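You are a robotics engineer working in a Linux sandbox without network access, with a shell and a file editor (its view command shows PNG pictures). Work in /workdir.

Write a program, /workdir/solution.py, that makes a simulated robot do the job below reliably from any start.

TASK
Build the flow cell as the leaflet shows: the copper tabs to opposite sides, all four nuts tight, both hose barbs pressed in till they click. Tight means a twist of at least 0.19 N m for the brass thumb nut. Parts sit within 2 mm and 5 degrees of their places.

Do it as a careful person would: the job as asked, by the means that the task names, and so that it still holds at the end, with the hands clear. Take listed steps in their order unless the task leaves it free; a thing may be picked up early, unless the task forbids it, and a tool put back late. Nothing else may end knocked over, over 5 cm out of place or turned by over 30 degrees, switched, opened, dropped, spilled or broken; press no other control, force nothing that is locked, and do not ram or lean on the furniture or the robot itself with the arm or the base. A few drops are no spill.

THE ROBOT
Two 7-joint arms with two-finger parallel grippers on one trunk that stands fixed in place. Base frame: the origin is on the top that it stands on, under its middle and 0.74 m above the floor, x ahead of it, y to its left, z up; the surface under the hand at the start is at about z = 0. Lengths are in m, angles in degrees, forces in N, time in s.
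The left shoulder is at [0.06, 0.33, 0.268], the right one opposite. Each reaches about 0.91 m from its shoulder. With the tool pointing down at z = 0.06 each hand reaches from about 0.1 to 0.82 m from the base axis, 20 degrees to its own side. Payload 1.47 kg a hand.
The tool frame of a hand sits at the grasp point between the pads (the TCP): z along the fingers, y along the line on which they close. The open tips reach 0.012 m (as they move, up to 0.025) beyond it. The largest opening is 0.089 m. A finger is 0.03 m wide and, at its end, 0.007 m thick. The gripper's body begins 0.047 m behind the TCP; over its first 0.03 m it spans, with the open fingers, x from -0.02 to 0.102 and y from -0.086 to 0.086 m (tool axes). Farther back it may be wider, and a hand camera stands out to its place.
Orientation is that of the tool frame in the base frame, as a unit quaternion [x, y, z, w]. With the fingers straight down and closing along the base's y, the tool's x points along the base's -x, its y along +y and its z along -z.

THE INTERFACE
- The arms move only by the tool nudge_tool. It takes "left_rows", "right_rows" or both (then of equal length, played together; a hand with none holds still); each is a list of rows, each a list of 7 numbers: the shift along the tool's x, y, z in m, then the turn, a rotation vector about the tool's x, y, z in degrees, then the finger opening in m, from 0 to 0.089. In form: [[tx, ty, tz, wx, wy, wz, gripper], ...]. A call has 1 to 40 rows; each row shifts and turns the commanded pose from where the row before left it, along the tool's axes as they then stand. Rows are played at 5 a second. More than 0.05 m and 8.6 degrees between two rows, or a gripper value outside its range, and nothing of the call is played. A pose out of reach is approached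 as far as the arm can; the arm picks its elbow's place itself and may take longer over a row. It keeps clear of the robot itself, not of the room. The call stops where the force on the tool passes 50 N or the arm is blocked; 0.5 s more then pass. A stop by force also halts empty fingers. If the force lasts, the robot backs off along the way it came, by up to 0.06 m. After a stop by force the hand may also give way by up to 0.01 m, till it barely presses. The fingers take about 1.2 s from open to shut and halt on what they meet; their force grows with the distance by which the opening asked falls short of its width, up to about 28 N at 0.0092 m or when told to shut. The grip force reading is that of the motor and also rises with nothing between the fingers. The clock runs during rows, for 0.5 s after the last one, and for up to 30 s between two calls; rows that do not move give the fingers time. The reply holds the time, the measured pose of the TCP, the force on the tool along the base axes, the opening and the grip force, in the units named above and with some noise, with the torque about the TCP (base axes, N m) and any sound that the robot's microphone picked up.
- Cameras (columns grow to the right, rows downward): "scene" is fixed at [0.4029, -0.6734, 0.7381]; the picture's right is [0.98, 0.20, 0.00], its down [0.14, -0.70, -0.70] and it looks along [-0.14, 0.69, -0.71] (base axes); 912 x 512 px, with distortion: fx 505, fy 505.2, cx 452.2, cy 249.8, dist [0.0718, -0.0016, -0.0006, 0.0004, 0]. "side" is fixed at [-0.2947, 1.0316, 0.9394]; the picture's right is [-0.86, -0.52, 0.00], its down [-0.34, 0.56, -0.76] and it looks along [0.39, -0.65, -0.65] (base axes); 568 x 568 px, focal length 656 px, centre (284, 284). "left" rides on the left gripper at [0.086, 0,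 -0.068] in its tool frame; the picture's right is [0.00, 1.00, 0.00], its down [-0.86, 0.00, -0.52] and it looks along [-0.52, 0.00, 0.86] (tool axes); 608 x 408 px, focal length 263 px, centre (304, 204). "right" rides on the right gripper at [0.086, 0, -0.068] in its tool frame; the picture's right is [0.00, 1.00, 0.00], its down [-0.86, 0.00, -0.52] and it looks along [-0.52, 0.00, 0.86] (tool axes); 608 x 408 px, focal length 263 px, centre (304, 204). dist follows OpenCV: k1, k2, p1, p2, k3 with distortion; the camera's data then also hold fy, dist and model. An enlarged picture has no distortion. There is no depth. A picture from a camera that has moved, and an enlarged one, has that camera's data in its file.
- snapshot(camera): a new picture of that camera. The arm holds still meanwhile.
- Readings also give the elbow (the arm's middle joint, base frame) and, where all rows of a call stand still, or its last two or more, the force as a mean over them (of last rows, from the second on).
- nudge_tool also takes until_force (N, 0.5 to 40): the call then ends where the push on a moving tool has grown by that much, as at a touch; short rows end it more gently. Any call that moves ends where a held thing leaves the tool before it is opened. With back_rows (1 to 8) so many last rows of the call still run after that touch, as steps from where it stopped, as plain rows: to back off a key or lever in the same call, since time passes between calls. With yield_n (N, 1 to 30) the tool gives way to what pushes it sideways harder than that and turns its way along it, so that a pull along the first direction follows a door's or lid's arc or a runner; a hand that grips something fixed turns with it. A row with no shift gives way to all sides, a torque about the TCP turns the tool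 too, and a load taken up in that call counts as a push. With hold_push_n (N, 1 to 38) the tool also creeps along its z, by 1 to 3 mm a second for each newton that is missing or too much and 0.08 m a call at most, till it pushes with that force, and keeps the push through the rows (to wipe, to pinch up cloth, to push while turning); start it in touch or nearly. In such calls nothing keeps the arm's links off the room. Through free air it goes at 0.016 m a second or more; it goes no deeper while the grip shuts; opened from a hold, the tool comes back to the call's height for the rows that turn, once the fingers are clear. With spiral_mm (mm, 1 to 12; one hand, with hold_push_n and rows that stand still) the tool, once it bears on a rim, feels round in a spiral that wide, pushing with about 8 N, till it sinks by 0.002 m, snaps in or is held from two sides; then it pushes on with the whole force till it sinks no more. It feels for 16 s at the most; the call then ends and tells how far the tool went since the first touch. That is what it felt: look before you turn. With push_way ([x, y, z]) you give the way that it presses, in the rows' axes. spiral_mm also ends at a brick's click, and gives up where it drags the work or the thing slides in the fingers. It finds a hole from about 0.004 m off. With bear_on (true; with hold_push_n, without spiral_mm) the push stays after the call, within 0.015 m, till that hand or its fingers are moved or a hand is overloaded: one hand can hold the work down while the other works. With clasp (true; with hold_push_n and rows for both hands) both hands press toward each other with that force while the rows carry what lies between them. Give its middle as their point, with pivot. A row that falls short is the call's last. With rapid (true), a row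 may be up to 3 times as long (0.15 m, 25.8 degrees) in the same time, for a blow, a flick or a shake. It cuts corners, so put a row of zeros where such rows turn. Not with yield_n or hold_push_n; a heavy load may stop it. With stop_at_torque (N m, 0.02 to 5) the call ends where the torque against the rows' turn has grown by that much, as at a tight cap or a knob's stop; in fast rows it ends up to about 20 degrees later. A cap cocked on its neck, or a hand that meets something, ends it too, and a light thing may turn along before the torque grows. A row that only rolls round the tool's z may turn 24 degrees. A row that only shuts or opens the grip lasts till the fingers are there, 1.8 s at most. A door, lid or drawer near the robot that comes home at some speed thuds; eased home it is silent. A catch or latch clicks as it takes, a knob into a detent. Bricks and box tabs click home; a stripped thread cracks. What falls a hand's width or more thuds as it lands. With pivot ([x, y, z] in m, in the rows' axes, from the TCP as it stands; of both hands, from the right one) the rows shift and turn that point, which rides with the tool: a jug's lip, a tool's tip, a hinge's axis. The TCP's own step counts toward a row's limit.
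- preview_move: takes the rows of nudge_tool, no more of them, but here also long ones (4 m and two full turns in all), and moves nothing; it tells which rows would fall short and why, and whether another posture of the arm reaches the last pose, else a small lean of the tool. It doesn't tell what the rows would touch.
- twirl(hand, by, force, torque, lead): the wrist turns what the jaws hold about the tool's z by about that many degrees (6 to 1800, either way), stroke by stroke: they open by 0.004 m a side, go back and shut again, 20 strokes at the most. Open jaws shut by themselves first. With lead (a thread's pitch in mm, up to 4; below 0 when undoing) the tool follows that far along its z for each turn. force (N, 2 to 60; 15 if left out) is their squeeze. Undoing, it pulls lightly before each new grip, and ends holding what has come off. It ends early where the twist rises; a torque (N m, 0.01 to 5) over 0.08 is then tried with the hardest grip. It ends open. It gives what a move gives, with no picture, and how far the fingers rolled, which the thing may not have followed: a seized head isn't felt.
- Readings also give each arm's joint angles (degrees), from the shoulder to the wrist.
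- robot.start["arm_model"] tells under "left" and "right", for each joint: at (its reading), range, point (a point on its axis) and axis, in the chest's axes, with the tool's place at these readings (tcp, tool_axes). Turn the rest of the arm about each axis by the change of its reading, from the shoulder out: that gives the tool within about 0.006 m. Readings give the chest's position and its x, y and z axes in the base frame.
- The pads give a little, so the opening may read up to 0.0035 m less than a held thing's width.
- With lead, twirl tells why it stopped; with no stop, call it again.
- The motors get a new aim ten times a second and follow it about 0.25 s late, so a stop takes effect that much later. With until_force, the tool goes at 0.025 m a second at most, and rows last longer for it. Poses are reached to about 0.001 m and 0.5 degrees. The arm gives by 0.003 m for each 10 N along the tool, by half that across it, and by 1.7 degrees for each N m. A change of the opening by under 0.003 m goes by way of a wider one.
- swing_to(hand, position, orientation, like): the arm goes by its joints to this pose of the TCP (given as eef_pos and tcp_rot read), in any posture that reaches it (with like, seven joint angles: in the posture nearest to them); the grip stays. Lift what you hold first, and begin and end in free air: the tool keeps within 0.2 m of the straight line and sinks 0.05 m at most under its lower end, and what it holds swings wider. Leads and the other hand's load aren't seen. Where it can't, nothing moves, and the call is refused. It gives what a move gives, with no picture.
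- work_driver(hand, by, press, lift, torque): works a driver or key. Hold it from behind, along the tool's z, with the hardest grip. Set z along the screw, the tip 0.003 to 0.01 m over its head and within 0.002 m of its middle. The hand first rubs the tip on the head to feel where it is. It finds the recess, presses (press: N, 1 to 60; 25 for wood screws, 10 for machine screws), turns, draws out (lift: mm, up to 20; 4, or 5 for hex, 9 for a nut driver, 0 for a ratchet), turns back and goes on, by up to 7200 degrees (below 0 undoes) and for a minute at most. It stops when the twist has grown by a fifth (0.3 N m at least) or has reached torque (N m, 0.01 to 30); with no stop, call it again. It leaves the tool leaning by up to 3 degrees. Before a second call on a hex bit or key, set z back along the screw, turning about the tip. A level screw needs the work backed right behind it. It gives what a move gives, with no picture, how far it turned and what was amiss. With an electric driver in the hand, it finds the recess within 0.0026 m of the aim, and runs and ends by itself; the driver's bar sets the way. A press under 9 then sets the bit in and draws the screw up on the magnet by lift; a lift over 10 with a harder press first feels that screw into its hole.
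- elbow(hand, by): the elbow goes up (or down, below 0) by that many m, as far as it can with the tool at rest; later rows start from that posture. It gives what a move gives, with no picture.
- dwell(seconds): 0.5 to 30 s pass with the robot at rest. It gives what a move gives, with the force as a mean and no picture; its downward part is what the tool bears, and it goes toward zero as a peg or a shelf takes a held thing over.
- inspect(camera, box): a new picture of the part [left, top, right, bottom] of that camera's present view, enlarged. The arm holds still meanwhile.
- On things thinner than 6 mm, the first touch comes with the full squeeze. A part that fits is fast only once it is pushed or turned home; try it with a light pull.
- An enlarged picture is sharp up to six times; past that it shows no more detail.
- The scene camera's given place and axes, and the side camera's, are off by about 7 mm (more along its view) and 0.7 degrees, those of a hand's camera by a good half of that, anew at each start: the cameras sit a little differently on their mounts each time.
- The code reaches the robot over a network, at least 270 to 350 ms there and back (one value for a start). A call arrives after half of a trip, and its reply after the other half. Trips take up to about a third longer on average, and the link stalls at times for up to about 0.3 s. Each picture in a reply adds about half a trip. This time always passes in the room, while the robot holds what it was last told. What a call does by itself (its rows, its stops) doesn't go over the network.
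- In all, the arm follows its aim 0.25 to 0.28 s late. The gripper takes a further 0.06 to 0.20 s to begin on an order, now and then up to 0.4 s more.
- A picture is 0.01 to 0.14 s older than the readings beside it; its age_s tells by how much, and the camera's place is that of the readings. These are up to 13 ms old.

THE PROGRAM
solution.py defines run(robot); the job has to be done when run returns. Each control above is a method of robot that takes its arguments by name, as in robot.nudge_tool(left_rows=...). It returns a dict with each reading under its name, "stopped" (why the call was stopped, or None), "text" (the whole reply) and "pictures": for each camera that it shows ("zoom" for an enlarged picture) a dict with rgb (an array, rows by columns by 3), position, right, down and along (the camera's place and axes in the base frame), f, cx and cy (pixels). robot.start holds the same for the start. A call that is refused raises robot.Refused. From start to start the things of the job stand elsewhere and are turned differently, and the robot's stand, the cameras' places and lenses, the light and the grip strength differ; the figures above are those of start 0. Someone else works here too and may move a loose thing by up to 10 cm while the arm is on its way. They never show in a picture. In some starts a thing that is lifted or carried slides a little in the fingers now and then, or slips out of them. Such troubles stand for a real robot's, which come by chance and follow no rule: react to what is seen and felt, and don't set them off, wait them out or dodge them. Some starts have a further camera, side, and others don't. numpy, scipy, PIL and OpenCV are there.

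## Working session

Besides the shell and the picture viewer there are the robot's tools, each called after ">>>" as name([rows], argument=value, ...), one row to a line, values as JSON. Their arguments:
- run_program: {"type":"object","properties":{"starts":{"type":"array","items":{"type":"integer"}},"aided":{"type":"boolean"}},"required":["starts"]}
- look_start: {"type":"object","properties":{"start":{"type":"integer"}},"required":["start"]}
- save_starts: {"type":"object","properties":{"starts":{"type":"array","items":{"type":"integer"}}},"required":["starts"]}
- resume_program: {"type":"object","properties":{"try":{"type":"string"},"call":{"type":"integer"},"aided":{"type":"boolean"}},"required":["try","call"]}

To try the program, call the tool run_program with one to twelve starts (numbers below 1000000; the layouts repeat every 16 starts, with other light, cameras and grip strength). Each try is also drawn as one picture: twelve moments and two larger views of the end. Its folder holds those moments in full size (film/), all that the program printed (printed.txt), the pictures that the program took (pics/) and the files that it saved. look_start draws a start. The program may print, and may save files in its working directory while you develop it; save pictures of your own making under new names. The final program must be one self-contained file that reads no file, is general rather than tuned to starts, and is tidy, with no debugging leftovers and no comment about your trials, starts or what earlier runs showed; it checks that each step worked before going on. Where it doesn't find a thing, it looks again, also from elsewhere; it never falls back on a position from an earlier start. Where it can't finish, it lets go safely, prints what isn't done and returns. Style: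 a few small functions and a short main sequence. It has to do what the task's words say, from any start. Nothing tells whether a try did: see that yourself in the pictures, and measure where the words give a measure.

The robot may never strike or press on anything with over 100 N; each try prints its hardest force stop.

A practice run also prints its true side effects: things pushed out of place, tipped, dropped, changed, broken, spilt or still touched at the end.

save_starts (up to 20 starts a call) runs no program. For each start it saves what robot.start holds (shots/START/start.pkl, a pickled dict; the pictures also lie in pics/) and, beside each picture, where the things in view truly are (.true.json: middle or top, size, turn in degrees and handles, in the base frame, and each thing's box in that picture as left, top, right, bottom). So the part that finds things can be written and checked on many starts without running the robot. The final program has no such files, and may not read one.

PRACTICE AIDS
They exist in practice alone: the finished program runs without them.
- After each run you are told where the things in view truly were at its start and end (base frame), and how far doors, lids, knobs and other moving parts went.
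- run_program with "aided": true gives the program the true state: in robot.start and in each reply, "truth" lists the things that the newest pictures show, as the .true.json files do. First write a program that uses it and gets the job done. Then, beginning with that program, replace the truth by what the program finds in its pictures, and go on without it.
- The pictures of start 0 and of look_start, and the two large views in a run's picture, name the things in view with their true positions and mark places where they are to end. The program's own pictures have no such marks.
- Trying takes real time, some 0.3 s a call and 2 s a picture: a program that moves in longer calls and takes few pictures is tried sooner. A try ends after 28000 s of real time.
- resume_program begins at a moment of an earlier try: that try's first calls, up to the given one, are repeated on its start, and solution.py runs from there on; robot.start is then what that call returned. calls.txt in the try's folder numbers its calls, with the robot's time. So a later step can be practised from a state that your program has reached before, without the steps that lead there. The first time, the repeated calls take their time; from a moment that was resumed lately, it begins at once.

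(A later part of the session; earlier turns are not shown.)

```bash
cd /workdir && cat src/f_*.py src/g_*.py
```

```text
# ---------------------------------------------------------------- looking

SWEEPS = {'left': ((90, (.1, .3, .5, .7, .9)), (-90, (.4, .2, 0))), 'right': ((-90, (-.2, -.4, -.6)), (90, (-.3, -.1, .1)))}


def survey(bench):
    """Takes pictures along the whole bench, each time from other places, and maps what is free of it."""
    offset, views = ((.36, 0, 0), (.31, -.06, 0), (.4, .05, 0))[bench.surveys % 3], []
    bench.surveys += 1
    for hand in sorted(bench.hands, key=lambda hand: hand is not bench.busy):
        hand.grip, own = OPEN, []
        for yaw, places in SWEEPS[hand.name]:
            for y in places:
                with suppress(Trouble):
                    bench.travel(hand, hand.facing(offset + y * Y, yaw, 41, .48))
                    own.append(hand.look())
        if own:
            hand.lens.tint = np.median(np.concatenate([view.bench_samples() for view in own]), 0)[:2]
        views += own
    chart(bench, views)
    return views


def chart(bench, views):
    """Notes where the wall and big things stand and where the bench top is vacant."""
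    heights, top = bulky(views, WHOLE_BENCH), overlay(views, WHOLE_BENCH, 'bench') > .6
    bench.wall = WHOLE_BENCH[top.sum(1) * CELL > .25, 0, 0].max(initial=.6)
    bench.tall = (WHOLE_BENCH + heights[..., None] * Z)[::4, ::4][heights[::4, ::4] > 0]
    room = cv2.distanceTransform(np.uint8(top), cv2.DIST_L2, 5) * CELL
    bench.vacant = WHOLE_BENCH[::8, ::8][room[::8, ::8] > .06]
    note('wall', bench.wall)  #D


def calibrate(bench, hand):
    """Looks at the base from several sides: tells where it is, and how the hand's camera sits."""
    views, places, pose = [], [], bench.base.pose
    for slant, reach, aside in ((36, .22, .07), (48, .25, 0), (36, .22, -.07), (26, .2, 0), (40, .21, 0)):
        with suppress(Trouble):
            places.append(bench.viewpoint(hand, pose.p + .04 * Z, slant, reach, places, aside))
    if len(places) < 4:
        return
    for place in sorted(places, key=lambda place: wrap(place.yaw - hand.bearing(place))):
        with suppress(Trouble):
            bench.travel(hand, place)
            views.append(hand.look(bench.base.cloud))
    for reaches in ((.01, .008, .006, .005, .004), (.004, .003, .003, .002), FINE, FINE):
        pose, share = fit('base', pose, views, FLAT, reaches, lens=hand.lens)
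    note('calibrated', hand.name, len(views), pose, share, hand.lens.error.p * 1e3, np.degrees(turn_of(hand.lens.error.R)) * 10)  #D
    dump('calib', views=views, start=bench.base.pose)  #D
    if share > .6 and len(views) > 3:
        bench.base.pose = pose
        bench.able.append(hand)
    else:
        hand.lens.error = Pose()


def find_base(bench):
    """Finds the base, with its x axis to the robot's left, and calibrates the cameras on it."""
    for _ in range(3):
        views = survey(bench)
        bench.base = None
        for pose in [pose for _, pose in spot('base', views, WHOLE_BENCH, (0,)) if bench.plausible('base', pose)][:2]:
            bench.base = Thing('base', pose)
            for hand in sorted(bench.hands, key=lambda hand: hand is not bench.busy):
                calibrate(bench, hand)
            if bench.able:
                return views
    raise Trouble('the base is not found')


def list_parts(bench, views):
    """Lists the parts that are still wanted where the views show them."""
    chart(bench, views)
    bench.loose = []
    for kind in sorted(set(bench.wanted), key=lambda kind: (kind in ROUND, kind)):
        found = []
        for score, pose in spot(kind, views, WHOLE_BENCH):
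            doubts = sum(thing.kind == kind and thing.coincides(pose) for thing in bench.absent)
            found.append((-score * .4 ** (doubts + (apart(pose, bench.base.pose) > .65)), pose))
        for cost, pose in by_cost(found):
            if sum(thing.kind == kind for thing in bench.loose) < bench.wanted.count(kind) and bench.plausible(kind, pose):
                bench.loose.append(Thing(kind, pose))
                note('listed', kind, pose, -cost)  #D


def guess(bench, thing, views, expected):
    """Where wide views show a thing that was expected somewhere; three or more also show one that lies askew."""
    centre = expected.out(middle(thing.kind))
    if len(views) > 2:
        found = [pose for _, pose in hunt(thing.kind, views, bench.things(thing), centre)]
    else:
        spots = spot(thing.kind, views, level(centre[:2], (.16, .16), CELL), np.arange(0, .1 if expected.p[2] > .023 else .02, .013))
        found = [pose for _, pose in by_cost([(score * (3 * apart(pose, expected) - 1), pose) for score, pose in spots])]
    note('sighted', thing.kind, found[:3])  #D
    return next((pose for pose in found if bench.plausible(thing.kind, pose, thing)), expected)


def locate(bench, hand, thing):
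    """Looks at a thing from two sides or more, and follows it if it was moved; tells if it was made out."""
    hand.grip, expected, places, wide, close = OPEN, thing.pose, [], [], []
    kinds = ('washer', 'barb') if thing.kind in ('washer', 'barb') else (thing.kind,)
    for count in (1, 2, 3, 4):
        places.append(bench.viewpoint(hand, thing.middle, 42, .27, places))
        bench.travel(hand, places[-1])
        wide.append(hand.look())
        thing.pose = guess(bench, thing, wide, expected)
        close.append(hand.look(thing.cloud))
        if count > 1:
            dump(thing.kind, wide=wide, close=close, rough=thing.pose, expected=expected, covers=bench.covers(thing), known=[[t.kind, t.pose] for t in bench.things(thing)])  #D
            views = [near if near.inside(near.project(thing.cloud)).mean() > .7 else far for near, far in zip(close, wide)][-3:]
            fits = [(*estimate(kind, thing.pose, wide[-3:], views, bench.covers(thing), count > 2), kind) for kind in kinds]
            pose, share, kind = max(fits, key=share_of)
            note('measured', fits)  #D
            for view in views: sketch(kind, view, [(kind, pose)], bench.covers(thing))  #D
            if share > .7 - .08 * (kind == 'barb') - .05 * (count > 2):
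                break
    if share > .45:
        thing.kind, thing.pose, thing.snags = kind, pose, np.r_[thing.snags, clutter(wide, kind, pose)]
    return share > .45


def measure(bench, thing, target=None):
    """Measures a loose part with the hand that is likely to take it."""
    listed = Thing(thing.kind, thing.pose)
    hand = bench.plan(thing, target)[0] or min(bench.able, key=lambda hand: abs(apart(Pose(hand.shoulder), thing.pose) - .4))
    if not locate(bench, hand, thing):
        bench.loose = [other for other in bench.loose if other is not thing and not (thing.dropped and other.kind == thing.kind)]
        bench.absent.append(listed)
        raise Trouble('it is not where it seemed to be')
    if thing.kind != listed.kind:
        raise Trouble(f'what was taken for it is a {thing.kind}')


def follow_base(bench):
    """Finds the base again, by what lies on top."""
    top = [thing for thing in (bench.base, *bench.built) if thing.kind not in ROUND][-1]
    before = top.pose
    try:
        found, after = locate(bench, bench.busy, top), top.pose
    finally:
        top.pose = before
    if found:
        turn = wrap(2 * (after.yaw - before.yaw)) / 2
        bench.move_base(Pose(after.p, rot('z', turn) @ before.R) @ before.inverse() @ bench.base.pose)


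def sight_cell(bench, hand, thing):
    """Measures the cell anew, and a part on or over it; tells if that part was made out."""
    mark = next((other for other in bench.built if other.kind == 'end plate'), bench.base)
    view = hand.look(np.r_[thing.cloud, mark.cloud])
    covers = [(other.pose, SOLIDS[other.kind]) for other in {*bench.built, thing} - {mark}]
    dump('cell', view=view, base=bench.base.pose, kind=thing.kind, pose=thing.pose, covers=covers, held=thing is bench.load)  #D
    pose, share = polish(mark.kind, mark.pose, [view], covers, 8, NEAR)
    note('mark', pose, share)  #D
    if share < (.3 if thing.kind == 'end plate' else .45):
        sketch('lost' + thing.kind, view, [(mark.kind, pose)])  #D
        raise Astray('the base is not made out')
    place, held = bench.base.pose.inverse() @ thing.pose, thing is bench.load
    bench.move_base(pose @ mark.pose.inverse() @ bench.base.pose)
    thing.pose = thing.pose if held else bench.base.pose @ place
    give = UPRIGHT if thing.kind in ROUND and not held else FREE / 10
    pose, share = polish(thing.kind, thing.pose, [view], bench.covers(thing), 16, give)
    if thing.kind in ROUND and held and abs(pose.p[2] - thing.pose.p[2]) < .003:
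        pose = fit(thing.kind, Pose([*pose.p[:2], thing.pose.p[2]], pose.R), [view], LEVEL, (.003, .002, *FINE))[0]
    note('cell', thing.kind, bench.base.pose.inverse() @ pose, share, 'world', pose, 'moved', np.linalg.norm(pose.p - thing.pose.p) * 1e3)  #D
    sketch('cell' + thing.kind, view, [(thing.kind, pose), (mark.kind, mark.pose)])  #D
    if share > .5:
        thing.pose = levelled(pose)
    return share > .5


# ---------------------------------------------------------------- handling

def lower(hand, goal, force=4):
    """Goes to goal by touch, the last of the way slowly; tells how far before it the hand was stopped."""
    if np.linalg.norm(goal.p - hand.aim.p) < .008 or not hand.move(backed(goal, .005), step=.004, until_force=force):
        hand.move(goal, step=.001, until_force=force)
    return (goal.p - hand.pose.p) @ goal.R[:, 2]


def approach(bench, thing, target):
    """Brings a hand over a measured thing, ready to grip it; gives that hand and its grip."""
    for _ in range(6):
        hand, grip = bench.plan(thing, target)
        if not hand:
            break
        hand.grip, tool = grip.width + PLAY, thing.pose @ grip.pose
        thing.failures.append((hand, tool.R))
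        note('plan', hand.name, grip.cost, grip.pose, grip.width, grip.final, tool)  #D
        with suppress(Refusal):
            bench.travel(hand, backed(tool, .075), tool)
            return hand, grip
    raise Trouble('no hand gets at it')


def take(bench, thing, target=None):
    """Grips a measured thing."""
    hand, grip = approach(bench, thing, target)
    tool, view = thing.pose @ grip.pose, hand.look(thing.cloud)
    pose, share = fit(thing.kind, thing.pose, [view], FREE / 30, covers=bench.covers(thing))
    note('hover', pose, share)  #D
    sketch('hover' + thing.kind, view, [(thing.kind, pose)], bench.covers(thing))  #D
    if grip.final and (share < .4 or apart(pose, thing.pose) > .003):
        thing.failures.pop()
        raise Trouble('it has moved')
    if thing.pose.tilt < 20:
        hand.shift(backed(tool, .024))
    early = lower(hand, tool)
    note('early', early * 1e3)  #D
    if early > .0035:
        thing.snags = np.r_[thing.snags, hand.pose.out([(0, side * (grip.width / 2 + .008), tip(grip.width) - .003) for side in (1, -1)])]
        raise Trouble('the fingers meet something beside it')
    if early > .001:
        hand.move(backed(hand.aim, .0005))
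    hand.set_grip(0)
    if hand.width < EMPTY or abs(hand.width - grip.width) > (.004 if grip.final else .009):
        hand.set_grip(grip.width + PLAY)
        raise Trouble('the fingers missed it')
    thing.failures.pop()
    thing.holders.append(hand)
    bench.load, bench.grip, thing.dropped = thing, grip, False
    bench.held = grip.pose.inverse() + hand.pose.into(tool.p) * [1, 0, 1]


def lift(bench):
    """Takes the load up, and off the studs if it is among them."""
    hand = bench.busy
    hand.shift(hand.aim + .01 * Z, step=.005)
    points = (hand.pose @ bench.held).out(corners(SOLIDS[bench.load.kind]))
    if bench.base.gap(points).min() < .01:
        hand.shift(hand.aim + max(.01, .112 - points[:, 2].min()) * Z, step=.015)
    else:
        hand.shift(backed(hand.aim, .03))


def release(bench, height=0):
    """Lets go of the load and takes the hand up."""
    hand, thing = bench.busy, bench.load
    thing.pose, thing.snags, bench.load = hand.pose @ bench.held, np.zeros((0, 3)), None
    hand.set_grip(bench.grip.width + .006)
    hand.shift(backed(hand.aim, .014), step=.005)
    hand.shift(hand.aim + max(.04, height - hand.aim.p[2]) * Z)


def laying(bench, place, yaw, limit):
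    """The tool's pose that has the load on the bench top, as level as it gets with the tool tilted by limit at most."""
    R, kind = rot('z', yaw) @ bench.held.R.T, bench.load.kind
    R = turned(unit(np.cross(R[:, 2], -Z)) * max(np.arccos(np.clip(-R[2, 2], -1, 1)) - np.radians(limit), 0)) @ R
    lowest = np.r_[bench.held.out(skin(kind)[0] + middle(kind)), corners(fingers(bench.grip.width))] @ R[2]
    return Pose(place - [*R[:2] @ bench.held.out(middle(kind)), lowest.min()], R)


def set_down(bench):
    """Puts the load on a vacant piece of the bench, near the base."""
    lift(bench)
    hand, thing, places, points = bench.busy, bench.load, bench.vacant, bench.obstacles(bench.load)
    for other in bench.things(thing):
        places = places[other.gap(places) > .06]
    cost = np.linalg.norm(places - bench.base.pose.p, axis=1) + .5 * np.linalg.norm(places - hand.pose.p, axis=1)
    cost += 3 * sum(np.maximum(.28 - np.linalg.norm((places - arm.shoulder)[:, :2], axis=1), 0) for arm in bench.hands)
    cost += 3 * np.maximum(.22 - places[:, 0], 0) + 3 * np.maximum(places[:, 0] - bench.base.pose.p[0] - .12, 0)
    for limit in (50, 30):
        tools = [(5 * cost[i], laying(bench, places[i], yaw, limit)) for i in np.argsort(cost)[:40:2] for yaw in range(0, 360, 30)]
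        for effort, tool in by_cost([(far + bench.effort(hand, tool, bench.grip.width, points), tool) for far, tool in tools])[:15:5]:
            note('set down', effort, tool)  #D
            if effort < np.inf:
                with suppress(Refusal):
                    bench.travel(hand, tool + .04 * Z, tool)
                    lower(hand, tool + -.003 * Z)
                    return release(bench)
    raise Trouble('there is no room to put it down')


def tool_for(bench, seat, height):
    """The tool's pose that has the load over its seat at some height."""
    return bench.base.pose @ Pose([*seat.p[:2], height], seat.R) @ bench.held.inverse()


def load_height(bench):
    return (bench.busy.pose @ bench.held).p[2]


def line_up(bench):
    """Measures how the load sits in the fingers, and the cell under it."""
    hand, thing = bench.busy, bench.load
    thing.pose = hand.pose @ bench.held
    if hand.width < bench.grip.width - .006 or not sight_cell(bench, hand, thing):
        raise Trouble('it is no longer well held')
    bench.held = hand.pose.inverse() @ thing.pose


def enter(bench, seat, entry):
    """Brings the load over its pins or its hole, lines it up by sight and feels it in."""
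    hand = bench.busy
    lift(bench)
    bench.travel(hand, tool_for(bench, seat, .112), tool_for(bench, seat, seat.p[2]))
    line_up(bench)
    for radius in (.0025, .003, .004):
        if hand.move(tool_for(bench, seat, entry + .006), step=.01, until_force=6) and load_height(bench) > entry + .008:
            raise Trouble('something is in the way')
        line_up(bench)
        goal = tool_for(bench, seat, entry - .005)
        hand.shift(goal + .008 * Z)
        hand.move(goal, step=.001, until_force=8)
        note('entry', bench.base.pose.inverse() @ hand.pose @ bench.held)  #D
        if entry - .0035 < load_height(bench) < entry + .003:
            hand.rub(goal, radius)
            note('rubbed', bench.base.pose.inverse() @ hand.pose @ bench.held)  #D
        if load_height(bench) < entry - .003:
            return bench.move_base(bench.base.pose + (hand.pose.p - goal.p))
    raise Trouble('it does not go in')


def settle(bench, seat):
    """Lowers the load to its seat by touch, presses a barb till it clicks, works the end plate down, and lets go."""
    hand, thing, height = bench.busy, bench.load, seat.p[2]
    if load_height(bench) > height + .009:
        hand.move(tool_for(bench, seat, height + .005), step=.003, until_force=10)
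    for force in (8, 14, 22, 30) if thing.kind == 'barb' else (5,):
        hand.move(tool_for(bench, seat, height - .002 - force / 2500), step=.001, until_force=force)
        if hand.clicked:
            break
    note('seated', bench.base.pose.inverse() @ hand.pose @ bench.held, hand.clicked)  #D
    if thing.kind == 'end plate' or thing.kind != 'barb' and load_height(bench) > height + .003:
        hand.rub(tool_for(bench, seat, max(height - .0025, load_height(bench) - .005)), .003, 2.2 * (thing.kind not in ROUND))
        hand.move(tool_for(bench, seat, height - .003), step=.001, until_force=5)
        note('reseated', bench.base.pose.inverse() @ hand.pose @ bench.held)  #D
    if load_height(bench) > height + .005:
        raise Trouble('it does not go down')
    release(bench, .15)
    thing.pose = bench.base.pose @ seat


def excess(bench, thing, seat):
    """How far a measured thing stands above its seat at its worst corner; infinitely, if it is not over it."""
    pose, points = bench.base.pose.inverse() @ thing.pose, corners(SOLIDS[thing.kind][:1])
    turn = abs(wrap(pose.yaw - seat.yaw))
    turn = 0 if thing.kind in ROUND else turn if thing.kind == 'collector' else min(turn, 180 - turn)
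    over = apart(pose, seat) < .0025 and pose.R[2, 2] > .996 and turn < 4 and pose.p[2] > seat.p[2] - .003
    return (pose.out(points) - seat.out(points))[:, 2].max() if over else np.inf


def in_place(bench, thing, seat):
    slack = .001 + .0002 * len(thing.holders) if thing.kind == 'end plate' else .0028 if thing.kind in ROUND else .0018
    note('excess', excess(bench, thing, seat) * 1e3)  #D
    return excess(bench, thing, seat) < slack


def recover(bench):
    """After a mishap: puts down what is still held, and gets the hand clear."""
    hand, thing = bench.busy, bench.load
    if thing:
        with suppress(Trouble):
            hand.set_grip(0)
            if hand.width > EMPTY:
                return set_down(bench)
    if bench.load:
        with suppress(Trouble):
            hand.set_grip(0)
            if hand.width > EMPTY:
                lower(hand, hand.aim + -load_height(bench) * Z)
            release(bench)
        bench.load, thing.dropped, thing.pose = None, True, Pose([*thing.pose.p[:2], .035], rot('z', thing.pose.yaw))
    elif hand.pose.p[2] < .13:
        with suppress(Trouble):
            hand.shift(backed(hand.aim, .03), step=.01)
            hand.shift(hand.aim + .03 * Z)


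def persist(bench, what, step, *arguments):
    """Repeats a step till it has worked."""
    for _ in range(12):
        try:
            return step(bench, *arguments)
        except Trouble as trouble:
            print(f'{what}: {trouble}')
            note('TROUBLE', what, trouble)  #D
            recover(bench)
            if isinstance(trouble, Astray):
                with suppress(Trouble):
                    follow_base(bench)
    raise Trouble(f'{what} did not work')


def uncover(bench, thing):
    """Lays a graphite plate flat on the bench if it lies on other things; tells if it did."""
    if thing in bench.loose:
        measure(bench, thing)
        if thing.pose.tilt > 5 or thing.pose.p[2] > .005:
            take(bench, thing)
            set_down(bench)
            return True


def pick(bench, kind):
    """A loose part of some kind, first one that lies on top of others; looks round if none is known."""
    if not any(thing.kind == kind for thing in bench.loose):
        list_parts(bench, survey(bench))
    things = [thing for thing in bench.loose if thing.kind == kind]
    if not things:
        raise Trouble('none is in sight')
    return max(things, key=lambda thing: (thing.dropped, bench.base.gap(thing.middle) < .01, thing.pose.p[2] > .023))


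def install(bench, kind, seat, entry):
    """Fetches a part and puts it in its place."""
    thing = pick(bench, kind)
    note('====', kind, thing.pose)  #D
    measure(bench, thing, bench.base.pose @ seat)
    if kind == 'barb' or not in_place(bench, thing, seat):
        entered = seat.p[2] + excess(bench, thing, seat) < entry - .003
        take(bench, thing, bench.base.pose @ seat)
        effort, pose = bench.delivery(bench.busy, thing, bench.held, bench.base.pose @ seat)
        if not bench.grip.final or effort == np.inf:
            raise Trouble('it has to be gripped anew')
        facing = bench.base.pose.inverse() @ (Pose(pose.p, rot('z', thing.pose.yaw)) if entered else pose)
        if not entered:
            enter(bench, facing, entry)
        settle(bench, facing)
        if not (locate if kind == 'end plate' else sight_cell)(bench, bench.busy, thing) or not in_place(bench, thing, seat):
            raise Trouble('it is not seen in its place')
    thing.pose = bench.base.pose @ seat
    bench.loose.remove(thing)
    bench.wanted.remove(kind)
    bench.built.append(thing)


def nut_grip(bench, nut):
    """The hand and its tool's pose that turn a nut most easily."""
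    ways, points = [], bench.obstacles(nut)
    for hand in bench.able:
        tools = [nut.pose @ grasp('nut', spin) for spin in range(0, 360, 30)]
        strains = [min(hand.strain(tool), 6) for tool in tools]
        ways += [(strain + 2 * np.mean(strains) + .5 * (hand is not bench.busy), hand, tool)
                 for strain, tool in zip(strains, tools) if bench.free(hand, tool + .002 * Z, .036, points, 0)]
    if not ways:
        raise Trouble('no hand gets at it')
    return by_cost(ways)[0][1:]


def screw(bench, nut, torque):
    """Turns a nut down till its twist reaches torque; tells how far it turned."""
    hand, tool = nut_grip(bench, nut)
    hand.grip, rolled, place = .036, 0, bench.base.pose.into(nut.pose.p)
    bench.travel(hand, tool + .03 * Z, tool)
    if sight_cell(bench, hand, nut) and abs(nut.pose.p[2] - place[2]) > .002:
        place[2] = np.clip(nut.pose.p[2], NUT_DOWN, NUT_UP)
    for _ in range(5):
        nut.pose = bench.base.pose @ Pose(place)
        if lower(hand, Pose((nut.pose @ grasp('nut', 0)).p, down(hand.pose.yaw + 180))) > .003:
            raise Trouble('the fingers do not get round it')
        reply = hand.call('twirl', hand=hand.name, by=1500, lead=1, force=15, torque=torque)
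        hand.grip, rolled = .036, rolled + reply['fingers rolled']
        place[2] = nut.pose.p[2] = max(place[2] - reply['fingers rolled'] / 360e3, NUT_DOWN)
        if 'twist' in str(reply['stopped']) and place[2] < NUT_DOWN + .0035:
            hand.shift(hand.aim + .01 * Z, step=.005)
            hand.shift(hand.aim + .025 * Z)
            return rolled
    raise Trouble('it does not go down')
# ---------------------------------------------------------------- the job

def seat(height, place=(0, 0), yaw=0):
    return Pose(np.array([*place, height]) / 1000, rot('z', yaw))


PLATES = [('collector', seat(19), .069), ('graphite', seat(22), .069), ('gasket', seat(34), .069),
          ('membrane', seat(36.5), .069), ('gasket', seat(40.5), .069), ('graphite', seat(43), .069),
          ('collector', seat(55, yaw=180), .069), ('insulator', seat(58), .069), ('end plate', seat(63), .0945)]
WASHERS = [('washer', seat(75, stud), .0945) for stud in STUDS]
NUTS = [('nut', seat(1000 * NUT_UP, stud), .0945) for stud in STUDS]
BARBS = [('barb', seat(80.5, port), .089) for port in PORTS]
SNUG, TIGHT = .08, .26


def prepare(bench):
    """Finds the base and the parts, and takes the graphite plates off what they may cover."""
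    list_parts(bench, find_base(bench))
    plates = [thing for thing in bench.loose if thing.kind == 'graphite']
    if any([persist(bench, 'uncovering the parts', uncover, plate) for plate in plates]):
        list_parts(bench, survey(bench))


def tighten(bench):
    """Runs the nuts down, then tightens them crosswise till none turns any more."""
    nuts = [thing for thing in bench.built if thing.kind == 'nut']
    for torque in (SNUG, TIGHT, TIGHT, TIGHT):
        if max([persist(bench, 'turning a nut', screw, nut, torque) for nut in nuts]) < 90 and torque == TIGHT:
            break


def put_in(bench, parts):
    for part in parts:
        persist(bench, f'putting in the {part[0]}', install, *part)


def run(robot):
    robot = Logged(robot)  #D
    bench, tight = Bench(robot), False
    bench.wanted = [kind for kind, _, _ in PLATES + WASHERS + NUTS + BARBS]
    try:
        prepare(bench)
        put_in(bench, PLATES + WASHERS + NUTS)
        tighten(bench)
        tight = True
        put_in(bench, BARBS)
        print('The flow cell is built.')
    except Trouble as trouble:
        print(f'Stopped: {trouble}. Not put in: {", ".join(bench.wanted)}.' + ' The nuts are not tight.' * (not tight))
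    for hand in bench.hands:
        with suppress(Trouble):
            bench.park(hand)
```

```bash
cd /workdir && cat build.py dbg.py dev.py ed.py L.sh K.py smoke.sh
```

```text
import sys,glob,re
parts=[open(f).read().rstrip('\n')+'\n' for f in sorted(glob.glob('/workdir/src/[a-z]_*.py'))]
s='\n\n'.join(parts)
if sys.argv[1:]==['final']:
    s=''.join(l for l in s.splitlines(True) if not l.rstrip().endswith('#D'))
else:
    s+='\n\n'+open('/workdir/dbg.py').read()
    for f in sys.argv[1:]: s+='\n'+open(f).read()
compile(s,'solution.py','exec')
open('/workdir/solution.py','w').write(s)
import time as _time, pickle as _pickle, base64 as _b64
np.set_printoptions(precision=1,suppress=True,linewidth=220)
_S={'n':0,'t':0,'k':0}
def _f(x):
    if isinstance(x,Pose): return '(%.1f %.1f %.1f y%.1f t%.1f)'%(*(x.p*1e3),x.yaw,x.tilt)
    if isinstance(x,(float,np.floating)): return '%.3f'%x
    if isinstance(x,(list,tuple)): return '['+' '.join(map(_f,x))+']'
    return str(x)
def note(*a):
    with open('log.txt','a') as f: f.write('%d %.0fs '%(_S['n'],_S['t'])+' '.join(map(_f,a))+'\n')
def sketch(tag,view,things,covers=()):
    im=view.rgb.copy()
    for kind,pose in things:
        for u,v in view.project(pose.out(visible_edges(kind,pose,view,covers)[0]))+.5: im[int(v),int(u)]=(0,255,0)
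    _S['k']+=1;cv2.imwrite('k%03d_%d_%s.jpg'%(_S['k'],_S['n'],tag.replace(' ','')),im[...,::-1])
def _plain(x):
    if isinstance(x,View): return ('V',cv2.imencode('.png',x.rgb)[1],_plain(x.told),_plain(x.lens.error),x.lens.tint,x.f,x.centre,_plain(x.fingers))
    if isinstance(x,Pose): return ('P',x.p,x.R)
    if isinstance(x,(list,tuple)): return [_plain(y) for y in x]
    return x
def dump(tag,**kw):
    _pickle.dump({k:_plain(v) for k,v in kw.items()},open('d%04d_%s.pkl'%(_S['n'],tag.replace(' ','')),'wb'))
def keep(name,state):
    _pickle.dump(state,open('state_%d_%s.pkl'%(_S['n'],name),'wb'))
class Logged:
    def __init__(s,r): s._r=r;s.start=r.start;s.Refused=r.Refused
    def __getattr__(s,name):
        def call(**kw):
            _S['n']+=1
            with open('clock.txt','a') as f: f.write('%d %s %.2f %.2f %.2f\n'%(_S['n'],name,_S['t'],_time.time(),_time.process_time()))
            try: r=getattr(s._r,name)(**kw)
            except s._r.Refused as e: note('  REFUSED',name,str(e)[:300]);raise
            _S['t']=r.get('time',_S['t'])
            if r.get('truth') and name in('snapshot','inspect'):
                import json
                with open('truth.txt','a') as f: f.write(json.dumps([_S['n'],r['truth']])+'\n')
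            if name in('snapshot','inspect','preview_move'): return r
            h=kw.get('hand') or ('left' if 'left_rows' in kw else 'right' if 'right_rows' in kw else _S.get('h','left'));_S['h']=h
            opts={k:v for k,v in kw.items() if k not in('left_rows','right_rows','hand','position','orientation','like')}
            extra={k:(str(v).replace('the force on the tool changed by as much as was asked','FORCE').split('; the commanded')[0] if k=='stopped' else v) for k,v in r.items() if not k.startswith(('left_','right_','chest')) and k not in('text','truth','pictures','time') and 'allow' not in k and v is not None}
            note('   ',h[0],name[:5],len(kw.get(h+'_rows',())),opts or '',Pose(r[h+'_eef_pos'],Rotation.from_quat(r[h+'_tcp_rot']).as_matrix()),'F',np.array(r[h+'_ft_force']),'w%.1f/%.0f'%(r[h+'_gripper_width']*1e3,r[h+'_gripper_force']),'J',np.round(r[h+'_joint angles']).astype(int).tolist() if name=='swing_to' or len(kw.get(h+'_rows',()))>4 else '',extra or '',r['text'][-500:] if name=='twirl' and 0 else '')
            return r
        return call

def fixstart(robot):
    """After a resume robot.start is only a reply: add what the true start holds."""
    st=dict(robot.start);robot.start=st
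    for h in('left','right'):
        r=robot._r.snapshot(camera=h);st['pictures']=dict(st.get('pictures') or {},**r['pictures'])
    if 'left_eef_pos' not in st: st.update({k:v for k,v in robot._r.dwell(seconds=.5).items() if k!='pictures'});_S['n']+=1
    st.setdefault('arm_model',{h:dict(point=[[.06,y,0]],range=[[-175.0, 175.0], [-116.0, 118.0], [-175.0, 175.0], [-3.0, 181.0], [-175.0, 175.0], [-95.0, 178.0], [-175.0, 175.0]]) for h,y in(('left',.33),('right',-.33))});_S['n']+=2
import glob,json,os
for _f in sorted(glob.glob('/workdir/src/[a-f]_*.py')): exec(compile(open(_f).read(),_f,'exec'))
from ortho import load
from mont import mont
np.set_printoptions(precision=2,suppress=True,linewidth=200)
def draw(view,things,covers=(),scale=1,crop=None):
    im=cv2.resize(view.rgb,None,fx=scale,fy=scale,interpolation=cv2.INTER_CUBIC)
    for kind,pose in things:
        e=visible_edges(kind,pose,view,covers)
        for u,v in (view.project(pose.out(e[0]))+.5)*scale: im[int(v),int(u)]=(0,255,0)
    if crop: h,w=im.shape[:2]; im=im[h//2-crop:h//2+crop,w//2-crop:w//2+crop]
    return im
def show(p): return '%s yaw %.2f tilt %.2f'%(p.p*1000,p.yaw,p.tilt)
import pickle
def views_of(s):
    d=glob.glob(f'/workdir/runs/02[01]_start{s}/survey.pkl')[0];lens={'left':Lens(),'right':Lens()};out=[]
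    for name,yaw,y,rgb,p,R,f,c,hp,hR,w in pickle.load(open(d,'rb')):
        v=View(dict(right=R[:,0],down=R[:,1],along=R[:,2],position=p,f=f,cx=c[0]+.5,cy=c[1]+.5,rgb=rgb),lens[name],[(Pose(hp,hR),fingers(w))])
        v.name,v.yaw,v.y=name,yaw,y;out.append(v)
    return out
def tinted(s):
    vs=views_of(s)
    for name in('left','right'):
        own=[v for v in vs if v.name==name]
        own[0].lens.tint=np.median(np.concatenate([v.bench_samples() for v in own]),0)[:2]
    return vs
K={'curre':'collector','graph':'graphite','gaske':'gasket','membr':'membrane','insul':'insulator','end p':'end plate','sprin':'washer','brass':'nut'}
def _rich(x):
    if isinstance(x,tuple) and x[0]=='P': return Pose(x[1],x[2])
    if isinstance(x,tuple) and x[0]=='V':
        _,png,told,err,tint,f,c,fing=x;told=_rich(told);l=Lens();l.error=_rich(err);l.tint=tint;R=told.R
        return View(dict(right=R[:,0],down=R[:,1],along=R[:,2],position=told.p,f=f,cx=c[0]+.5,cy=c[1]+.5,rgb=cv2.imdecode(png,-1)),l,_rich(fing))
    if isinstance(x,list): return [_rich(y) for y in x]
    return x
def undump(f): return {k:_rich(v) for k,v in pickle.load(open(f,'rb')).items()}
def note(*a): pass
def sketch(*a): pass
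def dump(*a,**k): pass
import re
_st=pickle.load(open('/workdir/shots/0/start.pkl','rb'))
_c=_st['pictures']['left'];MOUNT=Pose(_st['left_eef_pos'],Rotation.from_quat(_st['left_tcp_rot']).as_matrix()).inverse()@View(_c,Lens()).told
def survey_of(d,k=0):
    """views of the k-th survey in a run"""
    walls=sorted({int(l.split()[0]) for l in open(d+'/log.txt') if ' wall ' in l})
    calls={int(l.split()[0]):l.split()[-1] for l in open(d+'/calls.txt') if l.split()[0].isdigit()}
    pics=[f for f in sorted(glob.glob(d+'/pics/*.png'),key=lambda f:int(os.path.basename(f).split('_')[0])) if '/000_' not in f]
    shots=[n for n in sorted(calls) if calls[n] in('snapshot','inspect')]
    assert len(shots)==len(pics),(len(shots),len(pics))
    end=walls[k];mine=[(n,f) for n,f in zip(shots,pics) if n<=end][-14:]
    while any('zoom' in f for n,f in mine): mine=mine[1:]
    lens={'left':Lens(),'right':Lens()};out=[]
    for n,f in mine:
        name='left' if 'left' in f else 'right';v=View(load(f),lens[name]);v.name=name;v.n=n
        v.fingers=[(v.told@MOUNT.inverse(),fingers(OPEN))];out.append(v)
    for name in lens:
        lens[name].tint=np.median(np.concatenate([v.bench_samples() for v in out if v.name==name]),0)[:2]
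    return out
def flat(views,grid):
    a=b=0
    for v in views: w=v.trust(grid)[...,None]**3;a=a+w*sample(v.rgb,v.project(grid));b=b+w
    return (a/(b+1e-9)).astype('u1')[::-1,::-1]
def sub(f,a,b,new):
    s=open(f).read();i=s.index(a);j=s.index(b,i) if b else len(s)
    open(f,'w').write(s[:i]+new+s[j:])
def rep(f,a,b):
    s=open(f).read();assert s.count(a)==1,(f,a,s.count(a));open(f,'w').write(s.replace(a,b))
# L.sh DIR FROM TO [regex to drop] : compact log between two call numbers
awk -v a=$2 -v b=$3 '$1>=a && $1<=b' $1/log.txt | grep -v -E "${4:-^$}" | grep -v -E "^[0-9]+ [0-9]+s twirl " | sed -E "s/^([0-9]+) [0-9]+s +/\1 /; s/'stopped': 'stopped in row ([0-9]+)[^,]*FORCE'.*/STOP\1/; s/the twist at the wrist rose to the torque asked for/TWIST/; s/'by': 1500, 'lead': 1, 'force': 15, //; s/'until_force': /uf/; s/ would fall short: row [0-9, ]*//; s/ \(1 is at the shoulder\)//; s/ J +(\{|$)/ \1/; s/  +/ /g" | cut -c1-${W:-170}
# K.py DIR cols scale n1 n2 a-b ... : montage of sketches by call number
import sys,glob,os
from mont import mont
d,cols,scale,*ns=sys.argv[1:];fs=[]
for n in ns:
    a,b=(n.split('-')*2)[:2]
    fs+=[f for f in sorted(glob.glob(f'runs/{d}/k*.jpg')) if int(a)<=int(os.path.basename(f).split('_')[1])<=int(b)]
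mont(fs,'v/a.png',int(cols),float(scale))
mkdir -p /tmp/m && cd /tmp/m && rm -f log.txt *.jpg *.pkl && python3 /workdir/smoke.py ${1:-0}
```

```bash
cd /workdir && ls; ls runs | tail -40; ls shots; df -h . | tail -1
```

```text
K.py
L.sh
ba0.py
build.py
dbg.py
dev.py
ed.py
exp1.py
exp2.py
exp3.py
exp4.py
kin.py
kin0.py
lg.sh
lib0.py
mock.py
mont.py
ortho.py
pics
runs
short.sh
shots
smoke.py
smoke.sh
solution.py
src
src_v1
src_v2
src_v3
start0
t.py
t10.py
t11.py
t12.py
t2.py
t3.py
t4.py
t5.py
t6.py
t7.py
t8.py
t9.py
t9b.py
truth.py
v
019_start0
020_start0
020_start1
020_start2
020_start3
020_start4
020_start5
020_start6
020_start7
021_start10
021_start11
021_start12
021_start13
021_start14
021_start15
021_start8
021_start9
022_start0
022_start11
022_start3
022_start5
023_start0
023_start15
023_start2
023_start4
023_start9
024_start0
024_start2
025_start17
025_start21
025_start22
025_start23
025_start24
025_start25
025_start26
025_start28
025_start29
025_start30
025_start31
025_start4
0
1
10
11
12
13
14
15
2
3
4
5
6
7
8
9
/dev/vda        252G  4.9G   77G   6% /
```

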